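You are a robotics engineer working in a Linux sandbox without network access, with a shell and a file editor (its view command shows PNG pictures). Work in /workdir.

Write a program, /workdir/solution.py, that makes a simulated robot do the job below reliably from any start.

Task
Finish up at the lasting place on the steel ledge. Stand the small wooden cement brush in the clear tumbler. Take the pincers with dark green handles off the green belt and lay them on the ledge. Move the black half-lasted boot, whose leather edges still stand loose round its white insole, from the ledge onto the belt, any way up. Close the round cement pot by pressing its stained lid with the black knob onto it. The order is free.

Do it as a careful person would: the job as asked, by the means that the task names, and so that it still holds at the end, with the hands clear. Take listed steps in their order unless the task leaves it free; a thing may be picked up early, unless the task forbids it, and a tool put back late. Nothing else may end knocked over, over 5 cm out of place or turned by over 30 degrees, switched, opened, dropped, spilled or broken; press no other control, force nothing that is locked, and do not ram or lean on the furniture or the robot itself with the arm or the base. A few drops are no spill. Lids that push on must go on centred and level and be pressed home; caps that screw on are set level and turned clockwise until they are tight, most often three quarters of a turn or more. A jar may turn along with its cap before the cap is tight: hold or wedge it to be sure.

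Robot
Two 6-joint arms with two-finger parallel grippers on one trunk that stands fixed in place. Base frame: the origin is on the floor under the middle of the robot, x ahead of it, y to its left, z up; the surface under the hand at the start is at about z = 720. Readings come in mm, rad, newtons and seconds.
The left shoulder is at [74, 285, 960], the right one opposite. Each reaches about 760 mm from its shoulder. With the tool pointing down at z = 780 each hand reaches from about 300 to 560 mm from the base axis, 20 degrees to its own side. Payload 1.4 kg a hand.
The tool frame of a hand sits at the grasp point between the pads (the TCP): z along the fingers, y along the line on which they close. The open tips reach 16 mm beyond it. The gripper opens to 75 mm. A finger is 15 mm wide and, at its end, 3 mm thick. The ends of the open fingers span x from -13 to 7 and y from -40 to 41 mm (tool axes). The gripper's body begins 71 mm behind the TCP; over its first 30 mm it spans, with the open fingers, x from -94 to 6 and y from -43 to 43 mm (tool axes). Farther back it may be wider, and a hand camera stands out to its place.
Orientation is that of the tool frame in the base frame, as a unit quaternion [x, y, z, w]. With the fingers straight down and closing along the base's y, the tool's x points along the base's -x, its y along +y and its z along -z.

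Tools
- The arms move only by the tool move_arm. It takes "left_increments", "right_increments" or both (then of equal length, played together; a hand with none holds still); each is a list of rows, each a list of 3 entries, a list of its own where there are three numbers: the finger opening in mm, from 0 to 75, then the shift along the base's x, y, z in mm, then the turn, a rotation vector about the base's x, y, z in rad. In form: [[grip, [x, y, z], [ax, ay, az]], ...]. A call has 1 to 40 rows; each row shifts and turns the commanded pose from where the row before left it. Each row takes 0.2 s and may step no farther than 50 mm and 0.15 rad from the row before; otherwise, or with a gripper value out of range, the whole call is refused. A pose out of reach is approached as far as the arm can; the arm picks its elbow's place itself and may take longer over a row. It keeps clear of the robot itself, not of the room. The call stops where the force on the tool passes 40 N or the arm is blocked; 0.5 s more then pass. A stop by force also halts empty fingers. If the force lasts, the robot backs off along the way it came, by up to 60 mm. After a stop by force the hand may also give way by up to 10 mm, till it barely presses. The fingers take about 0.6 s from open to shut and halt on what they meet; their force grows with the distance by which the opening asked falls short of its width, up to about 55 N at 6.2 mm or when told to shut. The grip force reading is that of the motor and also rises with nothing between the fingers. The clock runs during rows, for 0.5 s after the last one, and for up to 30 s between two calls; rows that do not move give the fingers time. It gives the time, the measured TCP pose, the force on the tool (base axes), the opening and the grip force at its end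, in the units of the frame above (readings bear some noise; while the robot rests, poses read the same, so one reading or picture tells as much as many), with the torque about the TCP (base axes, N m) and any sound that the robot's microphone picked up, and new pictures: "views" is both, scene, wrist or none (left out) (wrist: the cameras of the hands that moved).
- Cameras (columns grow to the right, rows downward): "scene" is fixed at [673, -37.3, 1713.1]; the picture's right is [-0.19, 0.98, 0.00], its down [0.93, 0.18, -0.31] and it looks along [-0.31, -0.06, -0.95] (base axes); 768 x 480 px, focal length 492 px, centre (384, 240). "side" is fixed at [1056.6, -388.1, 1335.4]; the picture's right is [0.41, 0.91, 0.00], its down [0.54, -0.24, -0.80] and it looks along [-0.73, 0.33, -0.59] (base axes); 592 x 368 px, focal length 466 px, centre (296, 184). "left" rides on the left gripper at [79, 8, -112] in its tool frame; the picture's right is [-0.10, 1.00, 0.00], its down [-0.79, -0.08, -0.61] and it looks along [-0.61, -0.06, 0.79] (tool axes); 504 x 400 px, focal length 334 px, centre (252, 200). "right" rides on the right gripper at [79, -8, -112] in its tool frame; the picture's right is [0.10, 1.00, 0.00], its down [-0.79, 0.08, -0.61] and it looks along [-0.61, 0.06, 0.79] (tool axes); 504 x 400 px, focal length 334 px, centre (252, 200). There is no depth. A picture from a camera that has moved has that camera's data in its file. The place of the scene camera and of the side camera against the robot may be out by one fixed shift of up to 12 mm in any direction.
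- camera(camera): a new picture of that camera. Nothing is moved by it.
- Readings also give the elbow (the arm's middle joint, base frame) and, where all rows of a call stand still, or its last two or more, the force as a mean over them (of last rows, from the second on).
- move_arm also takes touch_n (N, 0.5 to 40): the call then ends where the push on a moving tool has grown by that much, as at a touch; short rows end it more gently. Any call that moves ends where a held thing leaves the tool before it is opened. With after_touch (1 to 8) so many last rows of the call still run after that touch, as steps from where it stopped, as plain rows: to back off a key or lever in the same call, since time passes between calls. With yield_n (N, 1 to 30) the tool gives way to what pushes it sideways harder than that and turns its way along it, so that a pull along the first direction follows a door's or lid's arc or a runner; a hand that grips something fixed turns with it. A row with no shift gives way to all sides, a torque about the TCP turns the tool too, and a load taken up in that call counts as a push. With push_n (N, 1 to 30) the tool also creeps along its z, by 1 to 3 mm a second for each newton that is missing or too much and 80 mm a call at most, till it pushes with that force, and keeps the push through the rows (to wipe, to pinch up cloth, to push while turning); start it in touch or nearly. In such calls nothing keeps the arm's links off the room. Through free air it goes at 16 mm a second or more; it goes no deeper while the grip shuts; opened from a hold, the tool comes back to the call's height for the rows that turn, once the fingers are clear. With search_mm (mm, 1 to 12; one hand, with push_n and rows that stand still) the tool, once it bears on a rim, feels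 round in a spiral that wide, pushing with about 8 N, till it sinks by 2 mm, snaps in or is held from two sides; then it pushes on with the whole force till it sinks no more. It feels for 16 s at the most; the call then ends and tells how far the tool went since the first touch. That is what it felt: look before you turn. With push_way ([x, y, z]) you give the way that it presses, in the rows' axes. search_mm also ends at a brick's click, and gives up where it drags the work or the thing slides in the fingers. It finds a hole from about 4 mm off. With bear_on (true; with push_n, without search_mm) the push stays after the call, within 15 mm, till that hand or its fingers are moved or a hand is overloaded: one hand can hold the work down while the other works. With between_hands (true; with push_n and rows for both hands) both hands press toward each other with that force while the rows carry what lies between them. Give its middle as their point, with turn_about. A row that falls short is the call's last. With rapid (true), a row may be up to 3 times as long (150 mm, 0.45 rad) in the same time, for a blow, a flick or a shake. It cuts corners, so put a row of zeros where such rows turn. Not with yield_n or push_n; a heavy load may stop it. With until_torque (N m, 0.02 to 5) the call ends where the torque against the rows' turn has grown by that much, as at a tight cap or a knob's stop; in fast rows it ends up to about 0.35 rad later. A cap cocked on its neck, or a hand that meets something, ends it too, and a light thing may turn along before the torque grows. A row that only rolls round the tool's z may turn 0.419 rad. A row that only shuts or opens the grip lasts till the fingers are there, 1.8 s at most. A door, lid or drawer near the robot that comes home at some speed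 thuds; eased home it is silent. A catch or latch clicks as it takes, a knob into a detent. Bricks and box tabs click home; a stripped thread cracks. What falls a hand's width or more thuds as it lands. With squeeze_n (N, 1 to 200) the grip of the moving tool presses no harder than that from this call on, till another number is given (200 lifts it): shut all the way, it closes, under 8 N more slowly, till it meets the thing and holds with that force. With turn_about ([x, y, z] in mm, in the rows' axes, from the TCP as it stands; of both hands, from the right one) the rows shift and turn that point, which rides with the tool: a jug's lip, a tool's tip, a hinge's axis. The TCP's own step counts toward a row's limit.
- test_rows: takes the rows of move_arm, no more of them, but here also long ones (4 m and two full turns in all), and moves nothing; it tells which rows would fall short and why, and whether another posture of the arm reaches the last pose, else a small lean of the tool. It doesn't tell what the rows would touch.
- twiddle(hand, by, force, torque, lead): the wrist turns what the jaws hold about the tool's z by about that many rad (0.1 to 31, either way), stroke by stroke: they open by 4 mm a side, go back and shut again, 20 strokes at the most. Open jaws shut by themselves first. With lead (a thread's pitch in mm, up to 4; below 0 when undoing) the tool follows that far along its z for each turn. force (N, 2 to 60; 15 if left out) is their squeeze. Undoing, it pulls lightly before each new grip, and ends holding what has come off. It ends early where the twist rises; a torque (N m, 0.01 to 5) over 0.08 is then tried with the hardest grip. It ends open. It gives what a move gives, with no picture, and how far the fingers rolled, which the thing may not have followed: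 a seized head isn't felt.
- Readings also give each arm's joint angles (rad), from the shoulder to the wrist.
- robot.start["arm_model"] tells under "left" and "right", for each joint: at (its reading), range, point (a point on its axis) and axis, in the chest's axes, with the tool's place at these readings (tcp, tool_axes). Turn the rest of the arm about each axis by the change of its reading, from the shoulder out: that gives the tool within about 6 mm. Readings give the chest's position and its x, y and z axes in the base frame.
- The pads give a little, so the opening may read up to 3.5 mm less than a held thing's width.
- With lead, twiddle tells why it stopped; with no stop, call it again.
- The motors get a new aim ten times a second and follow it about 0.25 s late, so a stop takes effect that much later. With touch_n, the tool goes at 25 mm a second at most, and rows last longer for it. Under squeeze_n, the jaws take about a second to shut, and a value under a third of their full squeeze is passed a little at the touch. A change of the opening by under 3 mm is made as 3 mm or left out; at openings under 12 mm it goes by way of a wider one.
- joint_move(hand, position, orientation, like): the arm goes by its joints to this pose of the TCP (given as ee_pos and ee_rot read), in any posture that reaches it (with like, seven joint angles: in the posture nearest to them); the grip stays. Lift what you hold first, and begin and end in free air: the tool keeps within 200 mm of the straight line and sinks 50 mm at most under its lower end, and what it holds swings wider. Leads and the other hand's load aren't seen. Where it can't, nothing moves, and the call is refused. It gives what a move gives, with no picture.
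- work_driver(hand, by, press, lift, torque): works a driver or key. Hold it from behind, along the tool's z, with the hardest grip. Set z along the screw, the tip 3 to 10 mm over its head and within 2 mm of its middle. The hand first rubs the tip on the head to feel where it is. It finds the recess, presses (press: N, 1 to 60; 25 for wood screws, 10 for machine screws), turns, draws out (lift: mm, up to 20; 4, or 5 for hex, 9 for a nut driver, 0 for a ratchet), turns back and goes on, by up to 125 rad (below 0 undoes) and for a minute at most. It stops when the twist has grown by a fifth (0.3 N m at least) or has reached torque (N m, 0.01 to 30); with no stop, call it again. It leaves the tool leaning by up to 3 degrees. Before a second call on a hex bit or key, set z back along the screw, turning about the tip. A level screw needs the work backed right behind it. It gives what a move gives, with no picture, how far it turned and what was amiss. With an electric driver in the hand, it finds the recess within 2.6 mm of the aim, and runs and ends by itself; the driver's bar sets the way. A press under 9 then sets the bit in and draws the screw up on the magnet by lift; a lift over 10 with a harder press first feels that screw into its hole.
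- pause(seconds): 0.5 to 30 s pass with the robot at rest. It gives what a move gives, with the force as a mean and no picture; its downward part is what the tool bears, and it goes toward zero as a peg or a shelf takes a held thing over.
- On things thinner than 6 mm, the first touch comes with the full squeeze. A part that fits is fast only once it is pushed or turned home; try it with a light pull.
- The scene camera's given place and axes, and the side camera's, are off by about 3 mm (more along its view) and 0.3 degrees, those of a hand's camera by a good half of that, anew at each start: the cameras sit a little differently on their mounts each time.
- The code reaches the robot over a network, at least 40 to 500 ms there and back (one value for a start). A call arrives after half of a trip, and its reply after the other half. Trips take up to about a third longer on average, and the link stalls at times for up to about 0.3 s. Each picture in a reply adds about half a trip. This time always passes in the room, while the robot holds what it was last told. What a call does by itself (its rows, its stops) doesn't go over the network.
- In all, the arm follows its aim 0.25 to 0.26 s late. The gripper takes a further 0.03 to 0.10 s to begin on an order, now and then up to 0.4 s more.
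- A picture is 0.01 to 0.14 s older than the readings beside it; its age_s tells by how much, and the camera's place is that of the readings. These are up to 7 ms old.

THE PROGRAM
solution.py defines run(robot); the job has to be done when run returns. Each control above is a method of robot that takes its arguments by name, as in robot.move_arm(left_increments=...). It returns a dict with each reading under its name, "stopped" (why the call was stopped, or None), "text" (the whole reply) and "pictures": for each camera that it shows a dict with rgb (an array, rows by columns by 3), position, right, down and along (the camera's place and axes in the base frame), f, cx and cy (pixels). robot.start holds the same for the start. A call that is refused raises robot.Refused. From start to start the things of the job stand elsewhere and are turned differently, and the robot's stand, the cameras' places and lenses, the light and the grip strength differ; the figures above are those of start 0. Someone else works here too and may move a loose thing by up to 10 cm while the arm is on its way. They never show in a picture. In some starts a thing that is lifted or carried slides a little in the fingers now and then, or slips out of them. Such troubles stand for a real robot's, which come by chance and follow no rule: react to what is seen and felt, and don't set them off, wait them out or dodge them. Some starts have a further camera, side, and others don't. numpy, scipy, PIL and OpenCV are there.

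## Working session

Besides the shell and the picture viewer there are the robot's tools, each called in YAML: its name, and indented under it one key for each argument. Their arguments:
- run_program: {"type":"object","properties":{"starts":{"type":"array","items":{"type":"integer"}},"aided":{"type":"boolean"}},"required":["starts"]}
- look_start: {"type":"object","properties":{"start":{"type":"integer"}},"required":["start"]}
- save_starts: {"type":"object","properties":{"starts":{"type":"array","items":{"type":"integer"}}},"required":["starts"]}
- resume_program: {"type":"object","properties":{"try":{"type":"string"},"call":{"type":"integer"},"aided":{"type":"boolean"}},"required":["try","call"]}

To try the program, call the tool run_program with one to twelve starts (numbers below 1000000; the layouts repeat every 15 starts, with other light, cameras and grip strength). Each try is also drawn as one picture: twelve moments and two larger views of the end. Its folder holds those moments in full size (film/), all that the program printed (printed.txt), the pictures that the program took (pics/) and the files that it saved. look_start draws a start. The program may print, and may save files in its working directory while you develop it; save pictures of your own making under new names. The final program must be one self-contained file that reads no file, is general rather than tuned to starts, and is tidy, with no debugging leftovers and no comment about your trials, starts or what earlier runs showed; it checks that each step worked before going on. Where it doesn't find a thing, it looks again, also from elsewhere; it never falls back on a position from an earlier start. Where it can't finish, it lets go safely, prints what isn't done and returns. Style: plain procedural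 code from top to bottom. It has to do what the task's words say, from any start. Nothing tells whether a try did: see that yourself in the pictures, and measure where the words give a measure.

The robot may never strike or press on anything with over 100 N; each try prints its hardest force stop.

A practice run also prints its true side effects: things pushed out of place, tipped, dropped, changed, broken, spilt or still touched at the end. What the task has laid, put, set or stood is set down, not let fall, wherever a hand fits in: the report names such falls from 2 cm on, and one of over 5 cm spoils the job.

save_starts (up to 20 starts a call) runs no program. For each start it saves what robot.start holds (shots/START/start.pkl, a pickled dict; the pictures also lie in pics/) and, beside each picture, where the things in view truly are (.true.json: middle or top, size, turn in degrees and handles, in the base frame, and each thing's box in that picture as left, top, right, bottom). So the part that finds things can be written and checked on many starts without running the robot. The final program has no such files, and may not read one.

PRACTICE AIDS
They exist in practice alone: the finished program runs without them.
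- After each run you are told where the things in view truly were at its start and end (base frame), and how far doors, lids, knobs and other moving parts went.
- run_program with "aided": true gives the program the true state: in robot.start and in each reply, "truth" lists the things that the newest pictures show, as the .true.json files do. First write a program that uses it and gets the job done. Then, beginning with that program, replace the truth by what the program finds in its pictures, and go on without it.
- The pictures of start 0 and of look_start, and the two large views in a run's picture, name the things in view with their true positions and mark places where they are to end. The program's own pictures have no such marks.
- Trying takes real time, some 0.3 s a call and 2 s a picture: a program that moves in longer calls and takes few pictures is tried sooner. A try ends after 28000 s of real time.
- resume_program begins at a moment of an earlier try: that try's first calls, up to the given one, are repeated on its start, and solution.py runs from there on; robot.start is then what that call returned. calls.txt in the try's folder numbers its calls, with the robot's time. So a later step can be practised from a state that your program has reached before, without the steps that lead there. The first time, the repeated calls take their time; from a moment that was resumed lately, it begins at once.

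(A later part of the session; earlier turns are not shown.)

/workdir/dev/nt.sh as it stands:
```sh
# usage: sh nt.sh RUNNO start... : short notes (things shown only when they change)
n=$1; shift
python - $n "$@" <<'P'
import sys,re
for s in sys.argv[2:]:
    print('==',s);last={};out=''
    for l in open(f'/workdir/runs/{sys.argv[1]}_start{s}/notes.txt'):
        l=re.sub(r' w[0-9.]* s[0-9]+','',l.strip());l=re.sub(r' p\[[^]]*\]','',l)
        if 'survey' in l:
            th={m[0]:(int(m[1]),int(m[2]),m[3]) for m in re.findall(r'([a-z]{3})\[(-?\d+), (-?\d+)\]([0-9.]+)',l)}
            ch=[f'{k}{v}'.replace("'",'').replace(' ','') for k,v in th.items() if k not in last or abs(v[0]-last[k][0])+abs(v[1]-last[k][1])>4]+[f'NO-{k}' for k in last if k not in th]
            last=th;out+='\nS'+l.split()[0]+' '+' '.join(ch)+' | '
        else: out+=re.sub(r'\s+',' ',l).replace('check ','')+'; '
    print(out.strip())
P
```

run_program:
  starts: [180,183,185,187,188,189,191,192,193]

```text
start 180: the program ran to its end; ended at 402 s after 260 calls; force stops 0; side effects: none; picture: runs/030_start180/film.png
truly, at the start (base frame, mm): cement brush middle [457.0, -310.0, 720.0], turned 0.0 degrees; tea glass top [245.0, 147.0, 732.0], turned -98.0 degrees; lasting pincers middle [604.0, -134.0, 724.0], turned -177.0 degrees; steel ledge top [307.0, 350.0, 720.0], turned 0.0 degrees; half-lasted boot middle [330.0, -181.0, 755.0], turned -89.0 degrees; cement pot middle [279.0, -411.0, 751.0], turned -172.0 degrees; outer ball margin of the first open boot middle [247.0, -203.0, 799.0], turned to 72.0 degrees (shut 0.0, open 125.0); outer heel margin of the first open boot middle [246.0, -130.0, 790.0], turned to 72.0 degrees (shut 0.0, open 125.0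); inner ball margin of the first open boot middle [241.0, -209.0, 731.0], turned to 72.0 degrees (shut 0.0, open 125.0); tumbler middle [245.0, 147.0, 766.0], turned -98.0 degrees; inner heel margin of the first open boot middle [241.0, -135.0, 730.0], turned to 72.0 degrees (shut 0.0, open 125.0); lasted boot middle [516.0, 116.0, 749.0], turned 84.0 degrees; cement pot lid middle [510.0, -400.0, 733.0], turned 0.0 degrees; green pincer handle middle [609.0, -109.0, 724.0], turned to 12.9 degrees (shut 0.0, open 32.0)
truly, at the end (base frame, mm): cement brush middle [252.0, 181.0, 816.0], turned 169.0 degrees; tea glass top [246.0, 149.0, 732.0], turned -99.0 degrees; lasting pincers middle [311.0, -212.0, 728.0], turned -105.0 degrees; steel ledge top [307.0, 350.0, 720.0], turned 0.0 degrees; half-lasted boot middle [565.0, -177.0, 751.0], turned -86.0 degrees; cement pot middle [274.0, -418.0, 751.0], turned -167.0 degrees; cement pot lid middle [274.0, -418.0, 792.0], turned -11.0 degrees; flask cap middle [152.0, 722.0, 636.0], turned 0.0 degrees; lasted boot middle [526.0, 446.0, 779.0], turned -19.0 degrees; lasted boot middle [543.0, 638.0, 779.0], turned 2.0 degrees; start button middle [551.0, -717.0, 788.0], slid to -0.0 (shut 0.0, open 4.0)
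truly, parts that move: outer ball margin of the first open boot turns from 0 (shut) to 125 (open) degrees: 72 at the start, 71.9 to 72 on the way, 71.9 at the end; outer heel margin of the first open boot turns from 0 (shut) to 125 (open) degrees: 72 at the start, 71.8 to 72 on the way, 71.8 at the end; inner ball margin of the first open boot turns from 0 (shut) to 125 (open) degrees: 72 at the start, 72 to 72.1 on the way, 72.1 at the end; inner heel margin of the first open boot turns from 0 (shut) to 125 (open) degrees: 72 at the start, 72 to 72.1 on the way, 72.1 at the end; green pincer handle turns from 0 (shut) to 32 (open) degrees: 12.9 at the start, -0 to 12.9 on the way, -0 at the end; start button slides from 0 (shut) to 4 (open) mm: -0 at the start, -0 to -0 on the way, -0 at the end; belt direction switch turns from -40 (shut) to 40 (open) degrees: -40 at the start, -40 to -40 on the way, -40 at the end; stop button slides from 0 (shut) to 4 (open) mm: -0 at the start, -0 to -0 on the way, -0 at the end
All done.

start 183: the program ran to its end; ended at 2012 s after 994 calls; force stops 0; side effects: none; picture: runs/030_start183/film.png
truly, at the start (base frame, mm): cement brush middle [457.0, -310.0, 720.0], turned 0.0 degrees; tea glass top [233.0, 29.0, 732.0], turned 1.0 degrees; lasting pincers middle [600.0, -210.0, 724.0], turned 110.0 degrees; steel ledge top [307.0, 350.0, 720.0], turned 0.0 degrees; half-lasted boot middle [330.0, -181.0, 755.0], turned -89.0 degrees; cement pot middle [330.0, -379.0, 751.0], turned -102.0 degrees; tumbler middle [233.0, 29.0, 766.0], turned 1.0 degrees; outer ball margin of the first open boot middle [247.0, -203.0, 799.0], turned to 72.0 degrees (shut 0.0, open 125.0); outer heel margin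 of the first open boot middle [246.0, -130.0, 790.0], turned to 72.0 degrees (shut 0.0, open 125.0); inner ball margin of the first open boot middle [241.0, -209.0, 731.0], turned to 72.0 degrees (shut 0.0, open 125.0); inner heel margin of the first open boot middle [241.0, -135.0, 730.0], turned to 72.0 degrees (shut 0.0, open 125.0); cement pot lid middle [510.0, -400.0, 733.0], turned 0.0 degrees; lasted boot middle [516.0, 116.0, 749.0], turned 84.0 degrees; green pincer handle middle [626.0, -208.0, 724.0], turned to 12.9 degrees (shut 0.0, open 32.0)
truly, at the end (base frame, mm): cement brush middle [531.0, -266.0, 721.0], turned -11.0 degrees; tea glass top [233.0, 29.0, 732.0], turned 1.0 degrees; lasting pincers middle [310.0, 109.0, 728.0], turned 118.0 degrees; steel ledge top [307.0, 350.0, 720.0], turned 0.0 degrees; half-lasted boot middle [330.0, -181.0, 755.0], turned -89.0 degrees; cement pot middle [330.0, -380.0, 751.0], turned -102.0 degrees; cement pot lid middle [330.0, -380.0, 792.0], turned -7.0 degrees; flask cap middle [152.0, 722.0, 636.0], turned 0.0 degrees; outer ball margin of the first open boot middle [247.0, -203.0, 799.0], turned to 71.9 degrees (shut 0.0, open 125.0); inner ball margin of the first open boot middle [241.0, -209.0, 731.0], turned to 72.1 degrees (shut 0.0, open 125.0); start button middle [551.0, -717.0, 788.0], slid to -0.0 (shut 0.0, open 4.0); lasted boot middle [526.0, 446.0, 779.0], turned -19.0 degrees; lasted boot middle [543.0, 638.0, 779.0], turned 2.0 degrees
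truly, parts that move: outer ball margin of the first open boot turns from 0 (shut) to 125 (open) degrees: 72 at the start, 71.9 to 72 on the way, 71.9 at the end; outer heel margin of the first open boot turns from 0 (shut) to 125 (open) degrees: 72 at the start, 71.9 to 72 on the way, 71.9 at the end; inner ball margin of the first open boot turns from 0 (shut) to 125 (open) degrees: 72 at the start, 72 to 72.1 on the way, 72.1 at the end; inner heel margin of the first open boot turns from 0 (shut) to 125 (open) degrees: 72 at the start, 72 to 72.1 on the way, 72.1 at the end; green pincer handle turns from 0 (shut) to 32 (open) degrees: 12.9 at the start, -0 to 12.9 on the way, 0 at the end; start button slides from 0 (shut) to 4 (open) mm: -0 at the start, -0 to -0 on the way, -0 at the end; belt direction switch turns from -40 (shut) to 40 (open) degrees: -40 at the start, -40 to -40 on the way, -40 at the end; stop button slides from 0 (shut) to 4 (open) mm: -0 at the start, -0 to -0 on the way, -0 at the end
uble in standing the brush in the tumbler: the tumbler has moved
Trouble in moving the boot onto the belt: there is no room for the boot on the belt
Trouble in moving the boot onto the belt: there is no room for the boot on the belt
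Trouble in moving the boot onto the belt: there is no room for the boot on the belt
Trouble in moving the boot onto the belt: there is no room for the boot on the belt
Trouble in moving the boot onto the belt: there is no room for the boot on the belt
Trouble in moving the boot onto the belt: there is no room for the boot on the belt
Trouble in moving the boot onto the belt: there is no room for the boot on the belt
Trouble in moving the boot onto the belt: there is no room for the boot on the belt
Trouble in moving the boot onto the belt: there is no room for the boot on the belt
Trouble in moving the boot onto the belt: there is no room for the boot on the belt
Trouble in standing the brush in the tumbler: the tumbler has moved
Trouble in standing the brush in the tumbler: the tumbler has moved
Trouble in standing the brush in the tumbler: the tumbler has moved
Trouble in standing the brush in the tumbler: the tumbler has moved
Trouble in standing the brush in the tumbler: the tumbler has moved
Trouble in standing the brush in the tumbler: the tumbler has moved
Trouble in standing the brush in the tumbler: the tumbler has moved
Trouble in standing the brush in the tumbler: the tumbler has moved
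Trouble in standing the brush in the tumbler: the tumbler has moved
Trouble in standing the brush in the tumbler: the tumbler has moved
Trouble in moving the boot onto the belt: there is no room for the boot on the belt
Trouble in moving the boot onto the belt: there is no room for the boot on the belt
Trouble in moving the boot onto the belt: there is no room for the boot on the belt
Trouble in moving the boot onto the belt: there is no room for the boot on the belt
Trouble in moving the boot onto the belt: there is no room for the boot on the belt
Trouble in moving the boot onto the belt: there is no room for the boot on the belt
Trouble in moving the boot onto the belt: there is no room for the boot on the belt
Trouble in moving the boot onto the belt: there is no room for the boot on the belt
Trouble in moving the boot onto the belt: there is no room for the boot on the belt
Trouble in moving the boot onto the belt: there is no room for the boot on the belt
Not done: standing the brush in the tumbler; moving the boot onto the belt

start 185: the program ran to its end; ended at 360 s after 241 calls; force stops 0; side effects: none; picture: runs/030_start185/film.png
truly, at the start (base frame, mm): cement brush middle [507.0, -260.0, 720.0], turned 0.0 degrees; tea glass top [410.0, 115.0, 732.0], turned -100.0 degrees; lasting pincers middle [585.0, -131.0, 724.0], turned -81.0 degrees; steel ledge top [357.0, 400.0, 720.0], turned 0.0 degrees; half-lasted boot middle [380.0, -131.0, 755.0], turned -89.0 degrees; cement pot middle [352.0, -341.0, 751.0], turned -95.0 degrees; outer heel margin of the first open boot middle [296.0, -80.0, 790.0], turned to 72.0 degrees (shut 0.0, open 125.0); tumbler middle [410.0, 115.0, 766.0], turned -100.0 degrees; outer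 ball margin of the first open boot middle [297.0, -153.0, 799.0], turned to 72.0 degrees (shut 0.0, open 125.0); inner heel margin of the first open boot middle [291.0, -85.0, 730.0], turned to 72.0 degrees (shut 0.0, open 125.0); lasted boot middle [566.0, 166.0, 749.0], turned 84.0 degrees; inner ball margin of the first open boot middle [291.0, -159.0, 731.0], turned to 72.0 degrees (shut 0.0, open 125.0); green pincer handle middle [559.0, -128.0, 724.0], turned to 12.9 degrees (shut 0.0, open 32.0); start button middle [601.0, -667.0, 788.0], slid to -0.0 (shut 0.0, open 4.0); stop button middle [601.0, -733.0, 788.0], slid to -0.0 (shut 0.0, open 4.0); cement pot lid middle [560.0, -350.0, 733.0], turned 0.0 degrees
truly, at the end (base frame, mm): cement brush middle [429.0, 145.0, 816.0], turned 155.0 degrees; tea glass top [412.0, 117.0, 732.0], turned -100.0 degrees; lasting pincers middle [363.0, -196.0, 728.0], turned -45.0 degrees; steel ledge top [357.0, 400.0, 720.0], turned 0.0 degrees; half-lasted boot middle [617.0, -129.0, 751.0], turned -87.0 degrees; cement pot middle [353.0, -342.0, 751.0], turned -94.0 degrees; cement pot lid middle [353.0, -342.0, 792.0], turned -1.0 degrees; flask cap middle [202.0, 772.0, 636.0], turned 0.0 degrees
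truly, parts that move: outer heel margin of the first open boot turns from 0 (shut) to 125 (open) degrees: 72 at the start, 71.8 to 72 on the way, 71.8 at the end; outer ball margin of the first open boot turns from 0 (shut) to 125 (open) degrees: 72 at the start, 71.9 to 72 on the way, 71.9 at the end; inner heel margin of the first open boot turns from 0 (shut) to 125 (open) degrees: 72 at the start, 69.7 to 72 on the way, 70 at the end; inner ball margin of the first open boot turns from 0 (shut) to 125 (open) degrees: 72 at the start, 72 to 72.1 on the way, 72.1 at the end; green pincer handle turns from 0 (shut) to 32 (open) degrees: 12.9 at the start, -0 to 12.9 on the way, 0 at the end; start button slides from 0 (shut) to 4 (open) mm: -0 at the start, -0 to -0 on the way, -0 at the end; stop button slides from 0 (shut) to 4 (open) mm: -0 at the start, -0 to -0 on the way, -0 at the end; belt direction switch turns from -40 (shut) to 40 (open) degrees: -40 at the start, -40 to -40 on the way, -40 at the end
All done.

start 187: the program ran to its end; ended at 287 s after 185 calls; force stops 0; side effects: none; picture: runs/030_start187/film.png
truly, at the start (base frame, mm): cement brush middle [457.0, -310.0, 720.0], turned 0.0 degrees; tea glass top [361.0, 114.0, 732.0], turned 83.0 degrees; lasting pincers middle [582.0, -103.0, 724.0], turned 148.0 degrees; steel ledge top [307.0, 350.0, 720.0], turned 0.0 degrees; half-lasted boot middle [330.0, -181.0, 755.0], turned -89.0 degrees; cement pot middle [334.0, -503.0, 751.0], turned 179.0 degrees; outer heel margin of the first open boot middle [246.0, -130.0, 790.0], turned to 72.0 degrees (shut 0.0, open 125.0); outer ball margin of the first open boot middle [247.0, -203.0, 799.0], turned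 to 72.0 degrees (shut 0.0, open 125.0); tumbler middle [361.0, 114.0, 766.0], turned 83.0 degrees; inner heel margin of the first open boot middle [241.0, -135.0, 730.0], turned to 72.0 degrees (shut 0.0, open 125.0); inner ball margin of the first open boot middle [241.0, -209.0, 731.0], turned to 72.0 degrees (shut 0.0, open 125.0); lasted boot middle [516.0, 116.0, 749.0], turned 84.0 degrees; cement pot lid middle [510.0, -400.0, 733.0], turned 0.0 degrees; green pincer handle middle [601.0, -85.0, 724.0], turned to 12.9 degrees (shut 0.0, open 32.0)
truly, at the end (base frame, mm): cement brush middle [378.0, 146.0, 816.0], turned 160.0 degrees; tea glass top [363.0, 117.0, 732.0], turned 82.0 degrees; lasting pincers middle [315.0, -148.0, 728.0], turned -108.0 degrees; steel ledge top [307.0, 350.0, 720.0], turned 0.0 degrees; half-lasted boot middle [558.0, -313.0, 751.0], turned -83.0 degrees; cement pot middle [333.0, -501.0, 751.0], turned 179.0 degrees; cement pot lid middle [333.0, -501.0, 792.0], turned -26.0 degrees; flask cap middle [152.0, 722.0, 636.0], turned 0.0 degrees; outer ball margin of the first open boot middle [478.0, -344.0, 795.0], turned to 71.8 degrees (shut 0.0, open 125.0); inner ball margin of the first open boot middle [473.0, -351.0, 727.0], turned to 72.1 degrees (shut 0.0, open 125.0); start button middle [551.0, -717.0, 788.0], slid to -0.0 (shut 0.0, open 4.0); lasted boot middle [526.0, 446.0, 779.0], turned -19.0 degrees; lasted boot middle [543.0, 638.0, 779.0], turned 2.0 degrees; outer heel margin of the first open boot middle [469.0, -271.0, 786.0], turned to 71.8 degrees (shut 0.0, open 125.0); stop button middle [551.0, -783.0, 788.0], slid to -0.0 (shut 0.0, open 4.0)
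truly, parts that move: outer heel margin of the first open boot turns from 0 (shut) to 125 (open) degrees: 72 at the start, 71.8 to 72 on the way, 71.8 at the end; outer ball margin of the first open boot turns from 0 (shut) to 125 (open) degrees: 72 at the start, 71.8 to 72 on the way, 71.8 at the end; inner heel margin of the first open boot turns from 0 (shut) to 125 (open) degrees: 72 at the start, 72 to 72.2 on the way, 72.2 at the end; inner ball margin of the first open boot turns from 0 (shut) to 125 (open) degrees: 72 at the start, 72 to 72.1 on the way, 72.1 at the end; green pincer handle turns from 0 (shut) to 32 (open) degrees: 12.9 at the start, -0 to 12.9 on the way, 0 at the end; start button slides from 0 (shut) to 4 (open) mm: -0 at the start, -0 to -0 on the way, -0 at the end; belt direction switch turns from -40 (shut) to 40 (open) degrees: -40 at the start, -40 to -40 on the way, -40 at the end; stop button slides from 0 (shut) to 4 (open) mm: -0 at the start, -0 to -0 on the way, -0 at the end
All done.

start 188: the program ran to its end; ended at 535 s after 311 calls; force stops 0; side effects: none; picture: runs/030_start188/film.png
truly, at the start (base frame, mm): cement brush middle [457.0, -310.0, 720.0], turned 0.0 degrees; tea glass top [259.0, 94.0, 732.0], turned -95.0 degrees; lasting pincers middle [648.0, -157.0, 724.0], turned 166.0 degrees; steel ledge top [307.0, 350.0, 720.0], turned 0.0 degrees; half-lasted boot middle [330.0, -181.0, 755.0], turned -89.0 degrees; cement pot middle [259.0, -432.0, 751.0], turned -21.0 degrees; tumbler middle [259.0, 94.0, 766.0], turned -95.0 degrees; outer heel margin of the first open boot middle [246.0, -130.0, 790.0], turned to 72.0 degrees (shut 0.0, open 125.0); outer ball margin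 of the first open boot middle [247.0, -203.0, 799.0], turned to 72.0 degrees (shut 0.0, open 125.0); inner heel margin of the first open boot middle [241.0, -135.0, 730.0], turned to 72.0 degrees (shut 0.0, open 125.0); inner ball margin of the first open boot middle [241.0, -209.0, 731.0], turned to 72.0 degrees (shut 0.0, open 125.0); lasted boot middle [516.0, 116.0, 749.0], turned 84.0 degrees; cement pot lid middle [510.0, -400.0, 733.0], turned 0.0 degrees; green pincer handle middle [660.0, -134.0, 724.0], turned to 12.9 degrees (shut 0.0, open 32.0)
truly, at the end (base frame, mm): cement brush middle [268.0, 129.0, 816.0], turned 169.0 degrees; tea glass top [260.0, 97.0, 732.0], turned -95.0 degrees; lasting pincers middle [342.0, -322.0, 728.0], turned 106.0 degrees; steel ledge top [307.0, 350.0, 720.0], turned 0.0 degrees; half-lasted boot middle [566.0, -172.0, 751.0], turned -81.0 degrees; cement pot middle [260.0, -432.0, 751.0], turned -21.0 degrees; cement pot lid middle [260.0, -432.0, 792.0], turned -20.0 degrees; green pincer handle middle [336.0, -335.0, 728.0], turned to -0.0 degrees (shut 0.0, open 32.0); lasted boot middle [526.0, 446.0, 779.0], turned -19.0 degrees; start button middle [551.0, -717.0, 788.0], slid to -0.0 (shut 0.0, open 4.0)
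truly, parts that move: outer heel margin of the first open boot turns from 0 (shut) to 125 (open) degrees: 72 at the start, 71.8 to 72 on the way, 71.8 at the end; outer ball margin of the first open boot turns from 0 (shut) to 125 (open) degrees: 72 at the start, 71.8 to 72 on the way, 71.8 at the end; inner heel margin of the first open boot turns from 0 (shut) to 125 (open) degrees: 72 at the start, 69.7 to 72.1 on the way, 70.2 at the end; inner ball margin of the first open boot turns from 0 (shut) to 125 (open) degrees: 72 at the start, 72 to 72.2 on the way, 72.2 at the end; green pincer handle turns from 0 (shut) to 32 (open) degrees: 12.9 at the start, -0 to 12.9 on the way, -0 at the end; start button slides from 0 (shut) to 4 (open) mm: -0 at the start, -0 to -0 on the way, -0 at the end; belt direction switch turns from -40 (shut) to 40 (open) degrees: -40 at the start, -40 to -40 on the way, -40 at the end; stop button slides from 0 (shut) to 4 (open) mm: -0 at the start, -0 to -0 on the way, -0 at the end
Trouble in laying the pincers on the ledge: the pincers cannot be seen where expected
Trouble in laying the pincers on the ledge: the arm stopped: stopped in row 36 (right hand): the held thing left the tool; the commanded pose is now the measured one
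Trouble in laying the pincers on the ledge: the arm stopped: stopped in row 6 (right hand): the held thing left the tool; the commanded pose is now the measured one
All done.

start 189: the program ran to its end; ended at 353 s after 240 calls; force stops 0; side effects: none; picture: runs/030_start189/film.png
truly, at the start (base frame, mm): cement brush middle [457.0, -310.0, 720.0], turned 0.0 degrees; tea glass top [304.0, 24.0, 732.0], turned 110.0 degrees; lasting pincers middle [596.0, -134.0, 724.0], turned -44.0 degrees; steel ledge top [307.0, 350.0, 720.0], turned 0.0 degrees; half-lasted boot middle [330.0, -181.0, 755.0], turned -89.0 degrees; cement pot middle [240.0, -410.0, 751.0], turned -39.0 degrees; outer ball margin of the first open boot middle [247.0, -203.0, 799.0], turned to 72.0 degrees (shut 0.0, open 125.0); outer heel margin of the first open boot middle [246.0, -130.0, 790.0], turned to 72.0 degrees (shut 0.0, open 125.0); tumbler middle [304.0, 24.0, 766.0], turned 110.0 degrees; inner heel margin of the first open boot middle [241.0, -135.0, 730.0], turned to 72.0 degrees (shut 0.0, open 125.0); inner ball margin of the first open boot middle [241.0, -209.0, 731.0], turned to 72.0 degrees (shut 0.0, open 125.0); lasted boot middle [516.0, 116.0, 749.0], turned 84.0 degrees; cement pot lid middle [510.0, -400.0, 733.0], turned 0.0 degrees; green pincer handle middle [574.0, -147.0, 724.0], turned to 12.9 degrees (shut 0.0, open 32.0)
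truly, at the end (base frame, mm): cement brush middle [316.0, 59.0, 816.0], turned 158.0 degrees; tea glass top [306.0, 28.0, 732.0], turned 109.0 degrees; lasting pincers middle [306.0, -299.0, 728.0], turned -45.0 degrees; steel ledge top [307.0, 350.0, 720.0], turned 0.0 degrees; half-lasted boot middle [563.0, -171.0, 751.0], turned -83.0 degrees; cement pot middle [239.0, -409.0, 751.0], turned -39.0 degrees; cement pot lid middle [239.0, -409.0, 792.0], turned 9.0 degrees; flask cap middle [152.0, 722.0, 636.0], turned 0.0 degrees; green pincer handle middle [291.0, -298.0, 728.0], turned to 0.0 degrees (shut 0.0, open 32.0); start button middle [551.0, -717.0, 788.0], slid to -0.0 (shut 0.0, open 4.0); lasted boot middle [543.0, 638.0, 779.0], turned 2.0 degrees; lasted boot middle [526.0, 446.0, 779.0], turned -19.0 degrees; stop button middle [551.0, -783.0, 788.0], slid to -0.0 (shut 0.0, open 4.0)
truly, parts that move: outer ball margin of the first open boot turns from 0 (shut) to 125 (open) degrees: 72 at the start, 71.9 to 72 on the way, 71.9 at the end; outer heel margin of the first open boot turns from 0 (shut) to 125 (open) degrees: 72 at the start, 71.8 to 72 on the way, 71.8 at the end; inner heel margin of the first open boot turns from 0 (shut) to 125 (open) degrees: 72 at the start, 72 to 72.1 on the way, 72.1 at the end; inner ball margin of the first open boot turns from 0 (shut) to 125 (open) degrees: 72 at the start, 72 to 72.1 on the way, 72.1 at the end; green pincer handle turns from 0 (shut) to 32 (open) degrees: 12.9 at the start, -0 to 12.9 on the way, 0 at the end; start button slides from 0 (shut) to 4 (open) mm: -0 at the start, -0 to -0 on the way, -0 at the end; belt direction switch turns from -40 (shut) to 40 (open) degrees: -40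 at the start, -40 to -40 on the way, -40 at the end; stop button slides from 0 (shut) to 4 (open) mm: -0 at the start, -0 to -0 on the way, -0 at the end
All done.

start 191: the program ran to its end; ended at 425 s after 201 calls; force stops 0; side effects: none; picture: runs/030_start191/film.png
truly, at the start (base frame, mm): cement brush middle [457.0, -360.0, 720.0], turned 0.0 degrees; tea glass top [328.0, 38.0, 732.0], turned -111.0 degrees; lasting pincers middle [597.0, -127.0, 724.0], turned 168.0 degrees; steel ledge top [307.0, 300.0, 720.0], turned 0.0 degrees; half-lasted boot middle [330.0, -231.0, 755.0], turned -89.0 degrees; green belt top [690.0, 100.0, 716.0], turned 0.0 degrees; cement pot middle [296.0, -465.0, 751.0], turned 103.0 degrees; outer ball margin of the first open boot middle [247.0, -253.0, 799.0], turned to 72.0 degrees (shut 0.0, open 125.0); tumbler middle [328.0, 38.0, 766.0], turned -111.0 degrees; outer heel margin of the first open boot middle [246.0, -180.0, 790.0], turned to 72.0 degrees (shut 0.0, open 125.0); inner ball margin of the first open boot middle [241.0, -259.0, 731.0], turned to 72.0 degrees (shut 0.0, open 125.0); inner heel margin of the first open boot middle [241.0, -185.0, 730.0], turned to 72.0 degrees (shut 0.0, open 125.0); lasted boot middle [516.0, 66.0, 749.0], turned 84.0 degrees; cement pot lid middle [510.0, -450.0, 733.0], turned 0.0 degrees; green pincer handle middle [609.0, -104.0, 724.0], turned to 12.9 degrees (shut 0.0, open 32.0)
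truly, at the end (base frame, mm): cement brush middle [341.0, 70.0, 816.0], turned 158.0 degrees; tea glass top [329.0, 40.0, 732.0], turned -111.0 degrees; lasting pincers middle [317.0, -170.0, 728.0], turned -46.0 degrees; steel ledge top [307.0, 300.0, 720.0], turned 0.0 degrees; half-lasted boot middle [535.0, -369.0, 751.0], turned -83.0 degrees; green belt top [690.0, 100.0, 716.0], turned 0.0 degrees; cement pot middle [297.0, -466.0, 751.0], turned 103.0 degrees; cement pot lid middle [297.0, -466.0, 792.0], turned -16.0 degrees; outer ball margin of the first open boot middle [455.0, -400.0, 795.0], turned to 71.8 degrees (shut 0.0, open 125.0); flask cap middle [152.0, 672.0, 636.0], turned 0.0 degrees; inner ball margin of the first open boot middle [450.0, -407.0, 727.0], turned to 72.2 degrees (shut 0.0, open 125.0); outer heel margin of the first open boot middle [446.0, -328.0, 786.0], turned to 71.8 degrees (shut 0.0, open 125.0); inner heel margin of the first open boot middle [441.0, -334.0, 726.0], turned to 71.0 degrees (shut 0.0, open 125.0); lasted boot middle [543.0, 588.0, 779.0], turned 2.0 degrees; lasted boot middle [526.0, 396.0, 779.0], turned -19.0 degrees
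truly, parts that move: outer ball margin of the first open boot turns from 0 (shut) to 125 (open) degrees: 72 at the start, 71.8 to 72 on the way, 71.8 at the end; outer heel margin of the first open boot turns from 0 (shut) to 125 (open) degrees: 72 at the start, 71.8 to 72 on the way, 71.8 at the end; inner ball margin of the first open boot turns from 0 (shut) to 125 (open) degrees: 72 at the start, 72 to 72.2 on the way, 72.2 at the end; inner heel margin of the first open boot turns from 0 (shut) to 125 (open) degrees: 72 at the start, 70.6 to 72 on the way, 71 at the end; green pincer handle turns from 0 (shut) to 32 (open) degrees: 12.9 at the start, -0 to 12.9 on the way, -0 at the end
Trouble in laying the pincers on the ledge: the arm stopped: stopped in row 35 (right hand): the held thing left the tool; the commanded pose is now the measured one
All done.

start 192: the program ran to its end; ended at 798 s after 484 calls; force stops 1, the hardest at 92 N; side effects: none; picture: runs/030_start192/film.png
truly, at the start (base frame, mm): cement brush middle [507.0, -260.0, 720.0], turned 0.0 degrees; tea glass top [315.0, 220.0, 732.0], turned 62.0 degrees; lasting pincers middle [602.0, -112.0, 724.0], turned 101.0 degrees; steel ledge top [357.0, 400.0, 720.0], turned 0.0 degrees; half-lasted boot middle [380.0, -131.0, 755.0], turned -89.0 degrees; cement pot middle [296.0, -395.0, 751.0], turned -103.0 degrees; outer heel margin of the first open boot middle [296.0, -80.0, 790.0], turned to 72.0 degrees (shut 0.0, open 125.0); tumbler middle [315.0, 220.0, 766.0], turned 62.0 degrees; outer ball margin of the first open boot middle [297.0, -153.0, 799.0], turned to 72.0 degrees (shut 0.0, open 125.0); inner heel margin of the first open boot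 middle [291.0, -85.0, 730.0], turned to 72.0 degrees (shut 0.0, open 125.0); lasted boot middle [566.0, 166.0, 749.0], turned 84.0 degrees; inner ball margin of the first open boot middle [291.0, -159.0, 731.0], turned to 72.0 degrees (shut 0.0, open 125.0); green pincer handle middle [628.0, -114.0, 724.0], turned to 12.9 degrees (shut 0.0, open 32.0)
truly, at the end (base frame, mm): cement brush middle [326.0, 255.0, 816.0], turned 164.0 degrees; tea glass top [317.0, 224.0, 732.0], turned 61.0 degrees; lasting pincers middle [387.0, -283.0, 728.0], turned 105.0 degrees; steel ledge top [357.0, 400.0, 720.0], turned 0.0 degrees; half-lasted boot middle [635.0, -100.0, 751.0], turned -66.0 degrees; cement pot middle [307.0, -403.0, 751.0], turned -104.0 degrees; cement pot lid middle [307.0, -403.0, 792.0], turned -14.0 degrees; green pincer handle middle [399.0, -292.0, 728.0], turned to -0.0 degrees (shut 0.0, open 32.0); outer ball margin of the first open boot middle [568.0, -152.0, 795.0], turned to 71.6 degrees (shut 0.0, open 125.0); outer heel margin of the first open boot middle [538.0, -85.0, 786.0], turned to 71.6 degrees (shut 0.0, open 125.0); inner ball margin of the first open boot middle [564.0, -160.0, 727.0], turned to 73.5 degrees (shut 0.0, open 125.0); inner heel margin of the first open boot middle [535.0, -92.0, 726.0], turned to 69.9 degrees (shut 0.0, open 125.0); flask cap middle [202.0, 772.0, 636.0], turned 0.0 degrees; tumbler middle [317.0, 224.0, 766.0], turned 61.0 degrees; lasted boot middle [576.0, 496.0, 779.0], turned -19.0 degrees
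truly, parts that move: outer heel margin of the first open boot turns from 0 (shut) to 125 (open) degrees: 72 at the start, 71.6 to 72 on the way, 71.6 at the end; outer ball margin of the first open boot turns from 0 (shut) to 125 (open) degrees: 72 at the start, 71.6 to 72 on the way, 71.6 at the end; inner heel margin of the first open boot turns from 0 (shut) to 125 (open) degrees: 72 at the start, 63.6 to 72.3 on the way, 69.9 at the end; inner ball margin of the first open boot turns from 0 (shut) to 125 (open) degrees: 72 at the start, 72 to 73.9 on the way, 73.5 at the end; green pincer handle turns from 0 (shut) to 32 (open) degrees: 12.9 at the start, -0 to 12.9 on the way, -0 at the end; start button slides from 0 (shut) to 4 (open) mm: -0 at the start, -0 to -0 on the way, -0 at the end; belt direction switch turns from -40 (shut) to 40 (open) degrees: -40 at the start, -40 to -40 on the way, -40 at the end; stop button slides from 0 (shut) to 4 (open) mm: -0 at the start, -0 to -0 on the way, -0 at the end
Trouble in closing the cement pot: the lid does not go home
Trouble in standing the brush in the tumbler: the tumbler has moved
Trouble in standing the brush in the tumbler: the tumbler has moved
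Trouble in moving the boot onto the belt: the arm stopped: stopped in row 7 (right hand): the held thing left the tool; the commanded pose is now the measured one
Trouble in laying the pincers on the ledge: the arm stopped: stopped in row 7 (right hand): the held thing left the tool; the commanded pose is now the measured one
All done.

start 193: the program ran to its end; ended at 1771 s after 920 calls; force stops 0; side effects: none; picture: runs/030_start193/film.png
truly, at the start (base frame, mm): cement brush middle [457.0, -360.0, 720.0], turned 0.0 degrees; tea glass top [260.0, 109.0, 732.0], turned 24.0 degrees; lasting pincers middle [652.0, -115.0, 724.0], turned 179.0 degrees; steel ledge top [307.0, 300.0, 720.0], turned 0.0 degrees; half-lasted boot middle [330.0, -231.0, 755.0], turned -89.0 degrees; cement pot middle [309.0, -444.0, 751.0], turned -92.0 degrees; outer ball margin of the first open boot middle [247.0, -253.0, 799.0], turned to 72.0 degrees (shut 0.0, open 125.0); tumbler middle [260.0, 109.0, 766.0], turned 24.0 degrees; outer heel margin of the first open boot middle [246.0, -180.0, 790.0], turned to 72.0 degrees (shut 0.0, open 125.0); inner heel margin of the first open boot middle [241.0, -185.0, 730.0], turned to 72.0 degrees (shut 0.0, open 125.0); lasted boot middle [516.0, 66.0, 749.0], turned 84.0 degrees; cement pot lid middle [510.0, -450.0, 733.0], turned 0.0 degrees
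truly, at the end (base frame, mm): cement brush middle [476.0, -259.0, 720.0], turned -10.0 degrees; tea glass top [259.0, 109.0, 732.0], turned 24.0 degrees; lasting pincers middle [341.0, 39.0, 728.0], turned -107.0 degrees; steel ledge top [307.0, 300.0, 720.0], turned 0.0 degrees; half-lasted boot middle [330.0, -231.0, 755.0], turned -89.0 degrees; cement pot middle [309.0, -444.0, 751.0], turned -92.0 degrees; cement pot lid middle [309.0, -444.0, 792.0], turned -13.0 degrees; outer ball margin of the first open boot middle [247.0, -253.0, 799.0], turned to 71.9 degrees (shut 0.0, open 125.0); lasted boot middle [543.0, 588.0, 779.0], turned 2.0 degrees; outer heel margin of the first open boot middle [246.0, -180.0, 790.0], turned to 71.9 degrees (shut 0.0, open 125.0); lasted boot middle [526.0, 396.0, 779.0], turned -19.0 degrees; inner heel margin of the first open boot middle [241.0, -185.0, 730.0], turned to 72.1 degrees (shut 0.0, open 125.0)
truly, parts that move: outer ball margin of the first open boot turns from 0 (shut) to 125 (open) degrees: 72 at the start, 71.9 to 72 on the way, 71.9 at the end; outer heel margin of the first open boot turns from 0 (shut) to 125 (open) degrees: 72 at the start, 71.9 to 72 on the way, 71.9 at the end; inner heel margin of the first open boot turns from 0 (shut) to 125 (open) degrees: 72 at the start, 72 to 72.1 on the way, 72.1 at the end; start button slides from 0 (shut) to 4 (open) mm: -0 at the start, -0 to -0 on the way, -0 at the end; green pincer handle turns from 0 (shut) to 32 (open) degrees: 12.9 at the start, -0 to 12.9 on the way, -0 at the end; belt direction switch turns from -40 (shut) to 40 (open) degrees: -40 at the start, -40 to -40 on the way, -40 at the end; stop button slides from 0 (shut) to 4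 (open) mm: -0 at the start, -0 to -0 on the way, -0 at the end
uble in standing the brush in the tumbler: the tumbler has moved
Trouble in moving the boot onto the belt: there is no room for the boot on the belt
Trouble in moving the boot onto the belt: there is no room for the boot on the belt
Trouble in moving the boot onto the belt: there is no room for the boot on the belt
Trouble in moving the boot onto the belt: there is no room for the boot on the belt
Trouble in moving the boot onto the belt: there is no room for the boot on the belt
Trouble in moving the boot onto the belt: there is no room for the boot on the belt
Trouble in moving the boot onto the belt: there is no room for the boot on the belt
Trouble in moving the boot onto the belt: there is no room for the boot on the belt
Trouble in moving the boot onto the belt: there is no room for the boot on the belt
Trouble in moving the boot onto the belt: there is no room for the boot on the belt
Trouble in standing the brush in the tumbler: the tumbler has moved
Trouble in standing the brush in the tumbler: the tumbler has moved
Trouble in standing the brush in the tumbler: the tumbler has moved
Trouble in standing the brush in the tumbler: the tumbler has moved
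Trouble in standing the brush in the tumbler: the tumbler has moved
Trouble in standing the brush in the tumbler: the tumbler has moved
Trouble in standing the brush in the tumbler: the tumbler has moved
Trouble in standing the brush in the tumbler: the tumbler has moved
Trouble in standing the brush in the tumbler: the tumbler has moved
Trouble in standing the brush in the tumbler: the tumbler has moved
Trouble in moving the boot onto the belt: there is no room for the boot on the belt
Trouble in moving the boot onto the belt: there is no room for the boot on the belt
Trouble in moving the boot onto the belt: there is no room for the boot on the belt
Trouble in moving the boot onto the belt: there is no room for the boot on the belt
Trouble in moving the boot onto the belt: there is no room for the boot on the belt
Trouble in moving the boot onto the belt: there is no room for the boot on the belt
Trouble in moving the boot onto the belt: there is no room for the boot on the belt
Trouble in moving the boot onto the belt: there is no room for the boot on the belt
Trouble in moving the boot onto the belt: there is no room for the boot on the belt
Trouble in moving the boot onto the belt: there is no room for the boot on the belt
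Not done: standing the brush in the tumbler; moving the boot onto the belt
```

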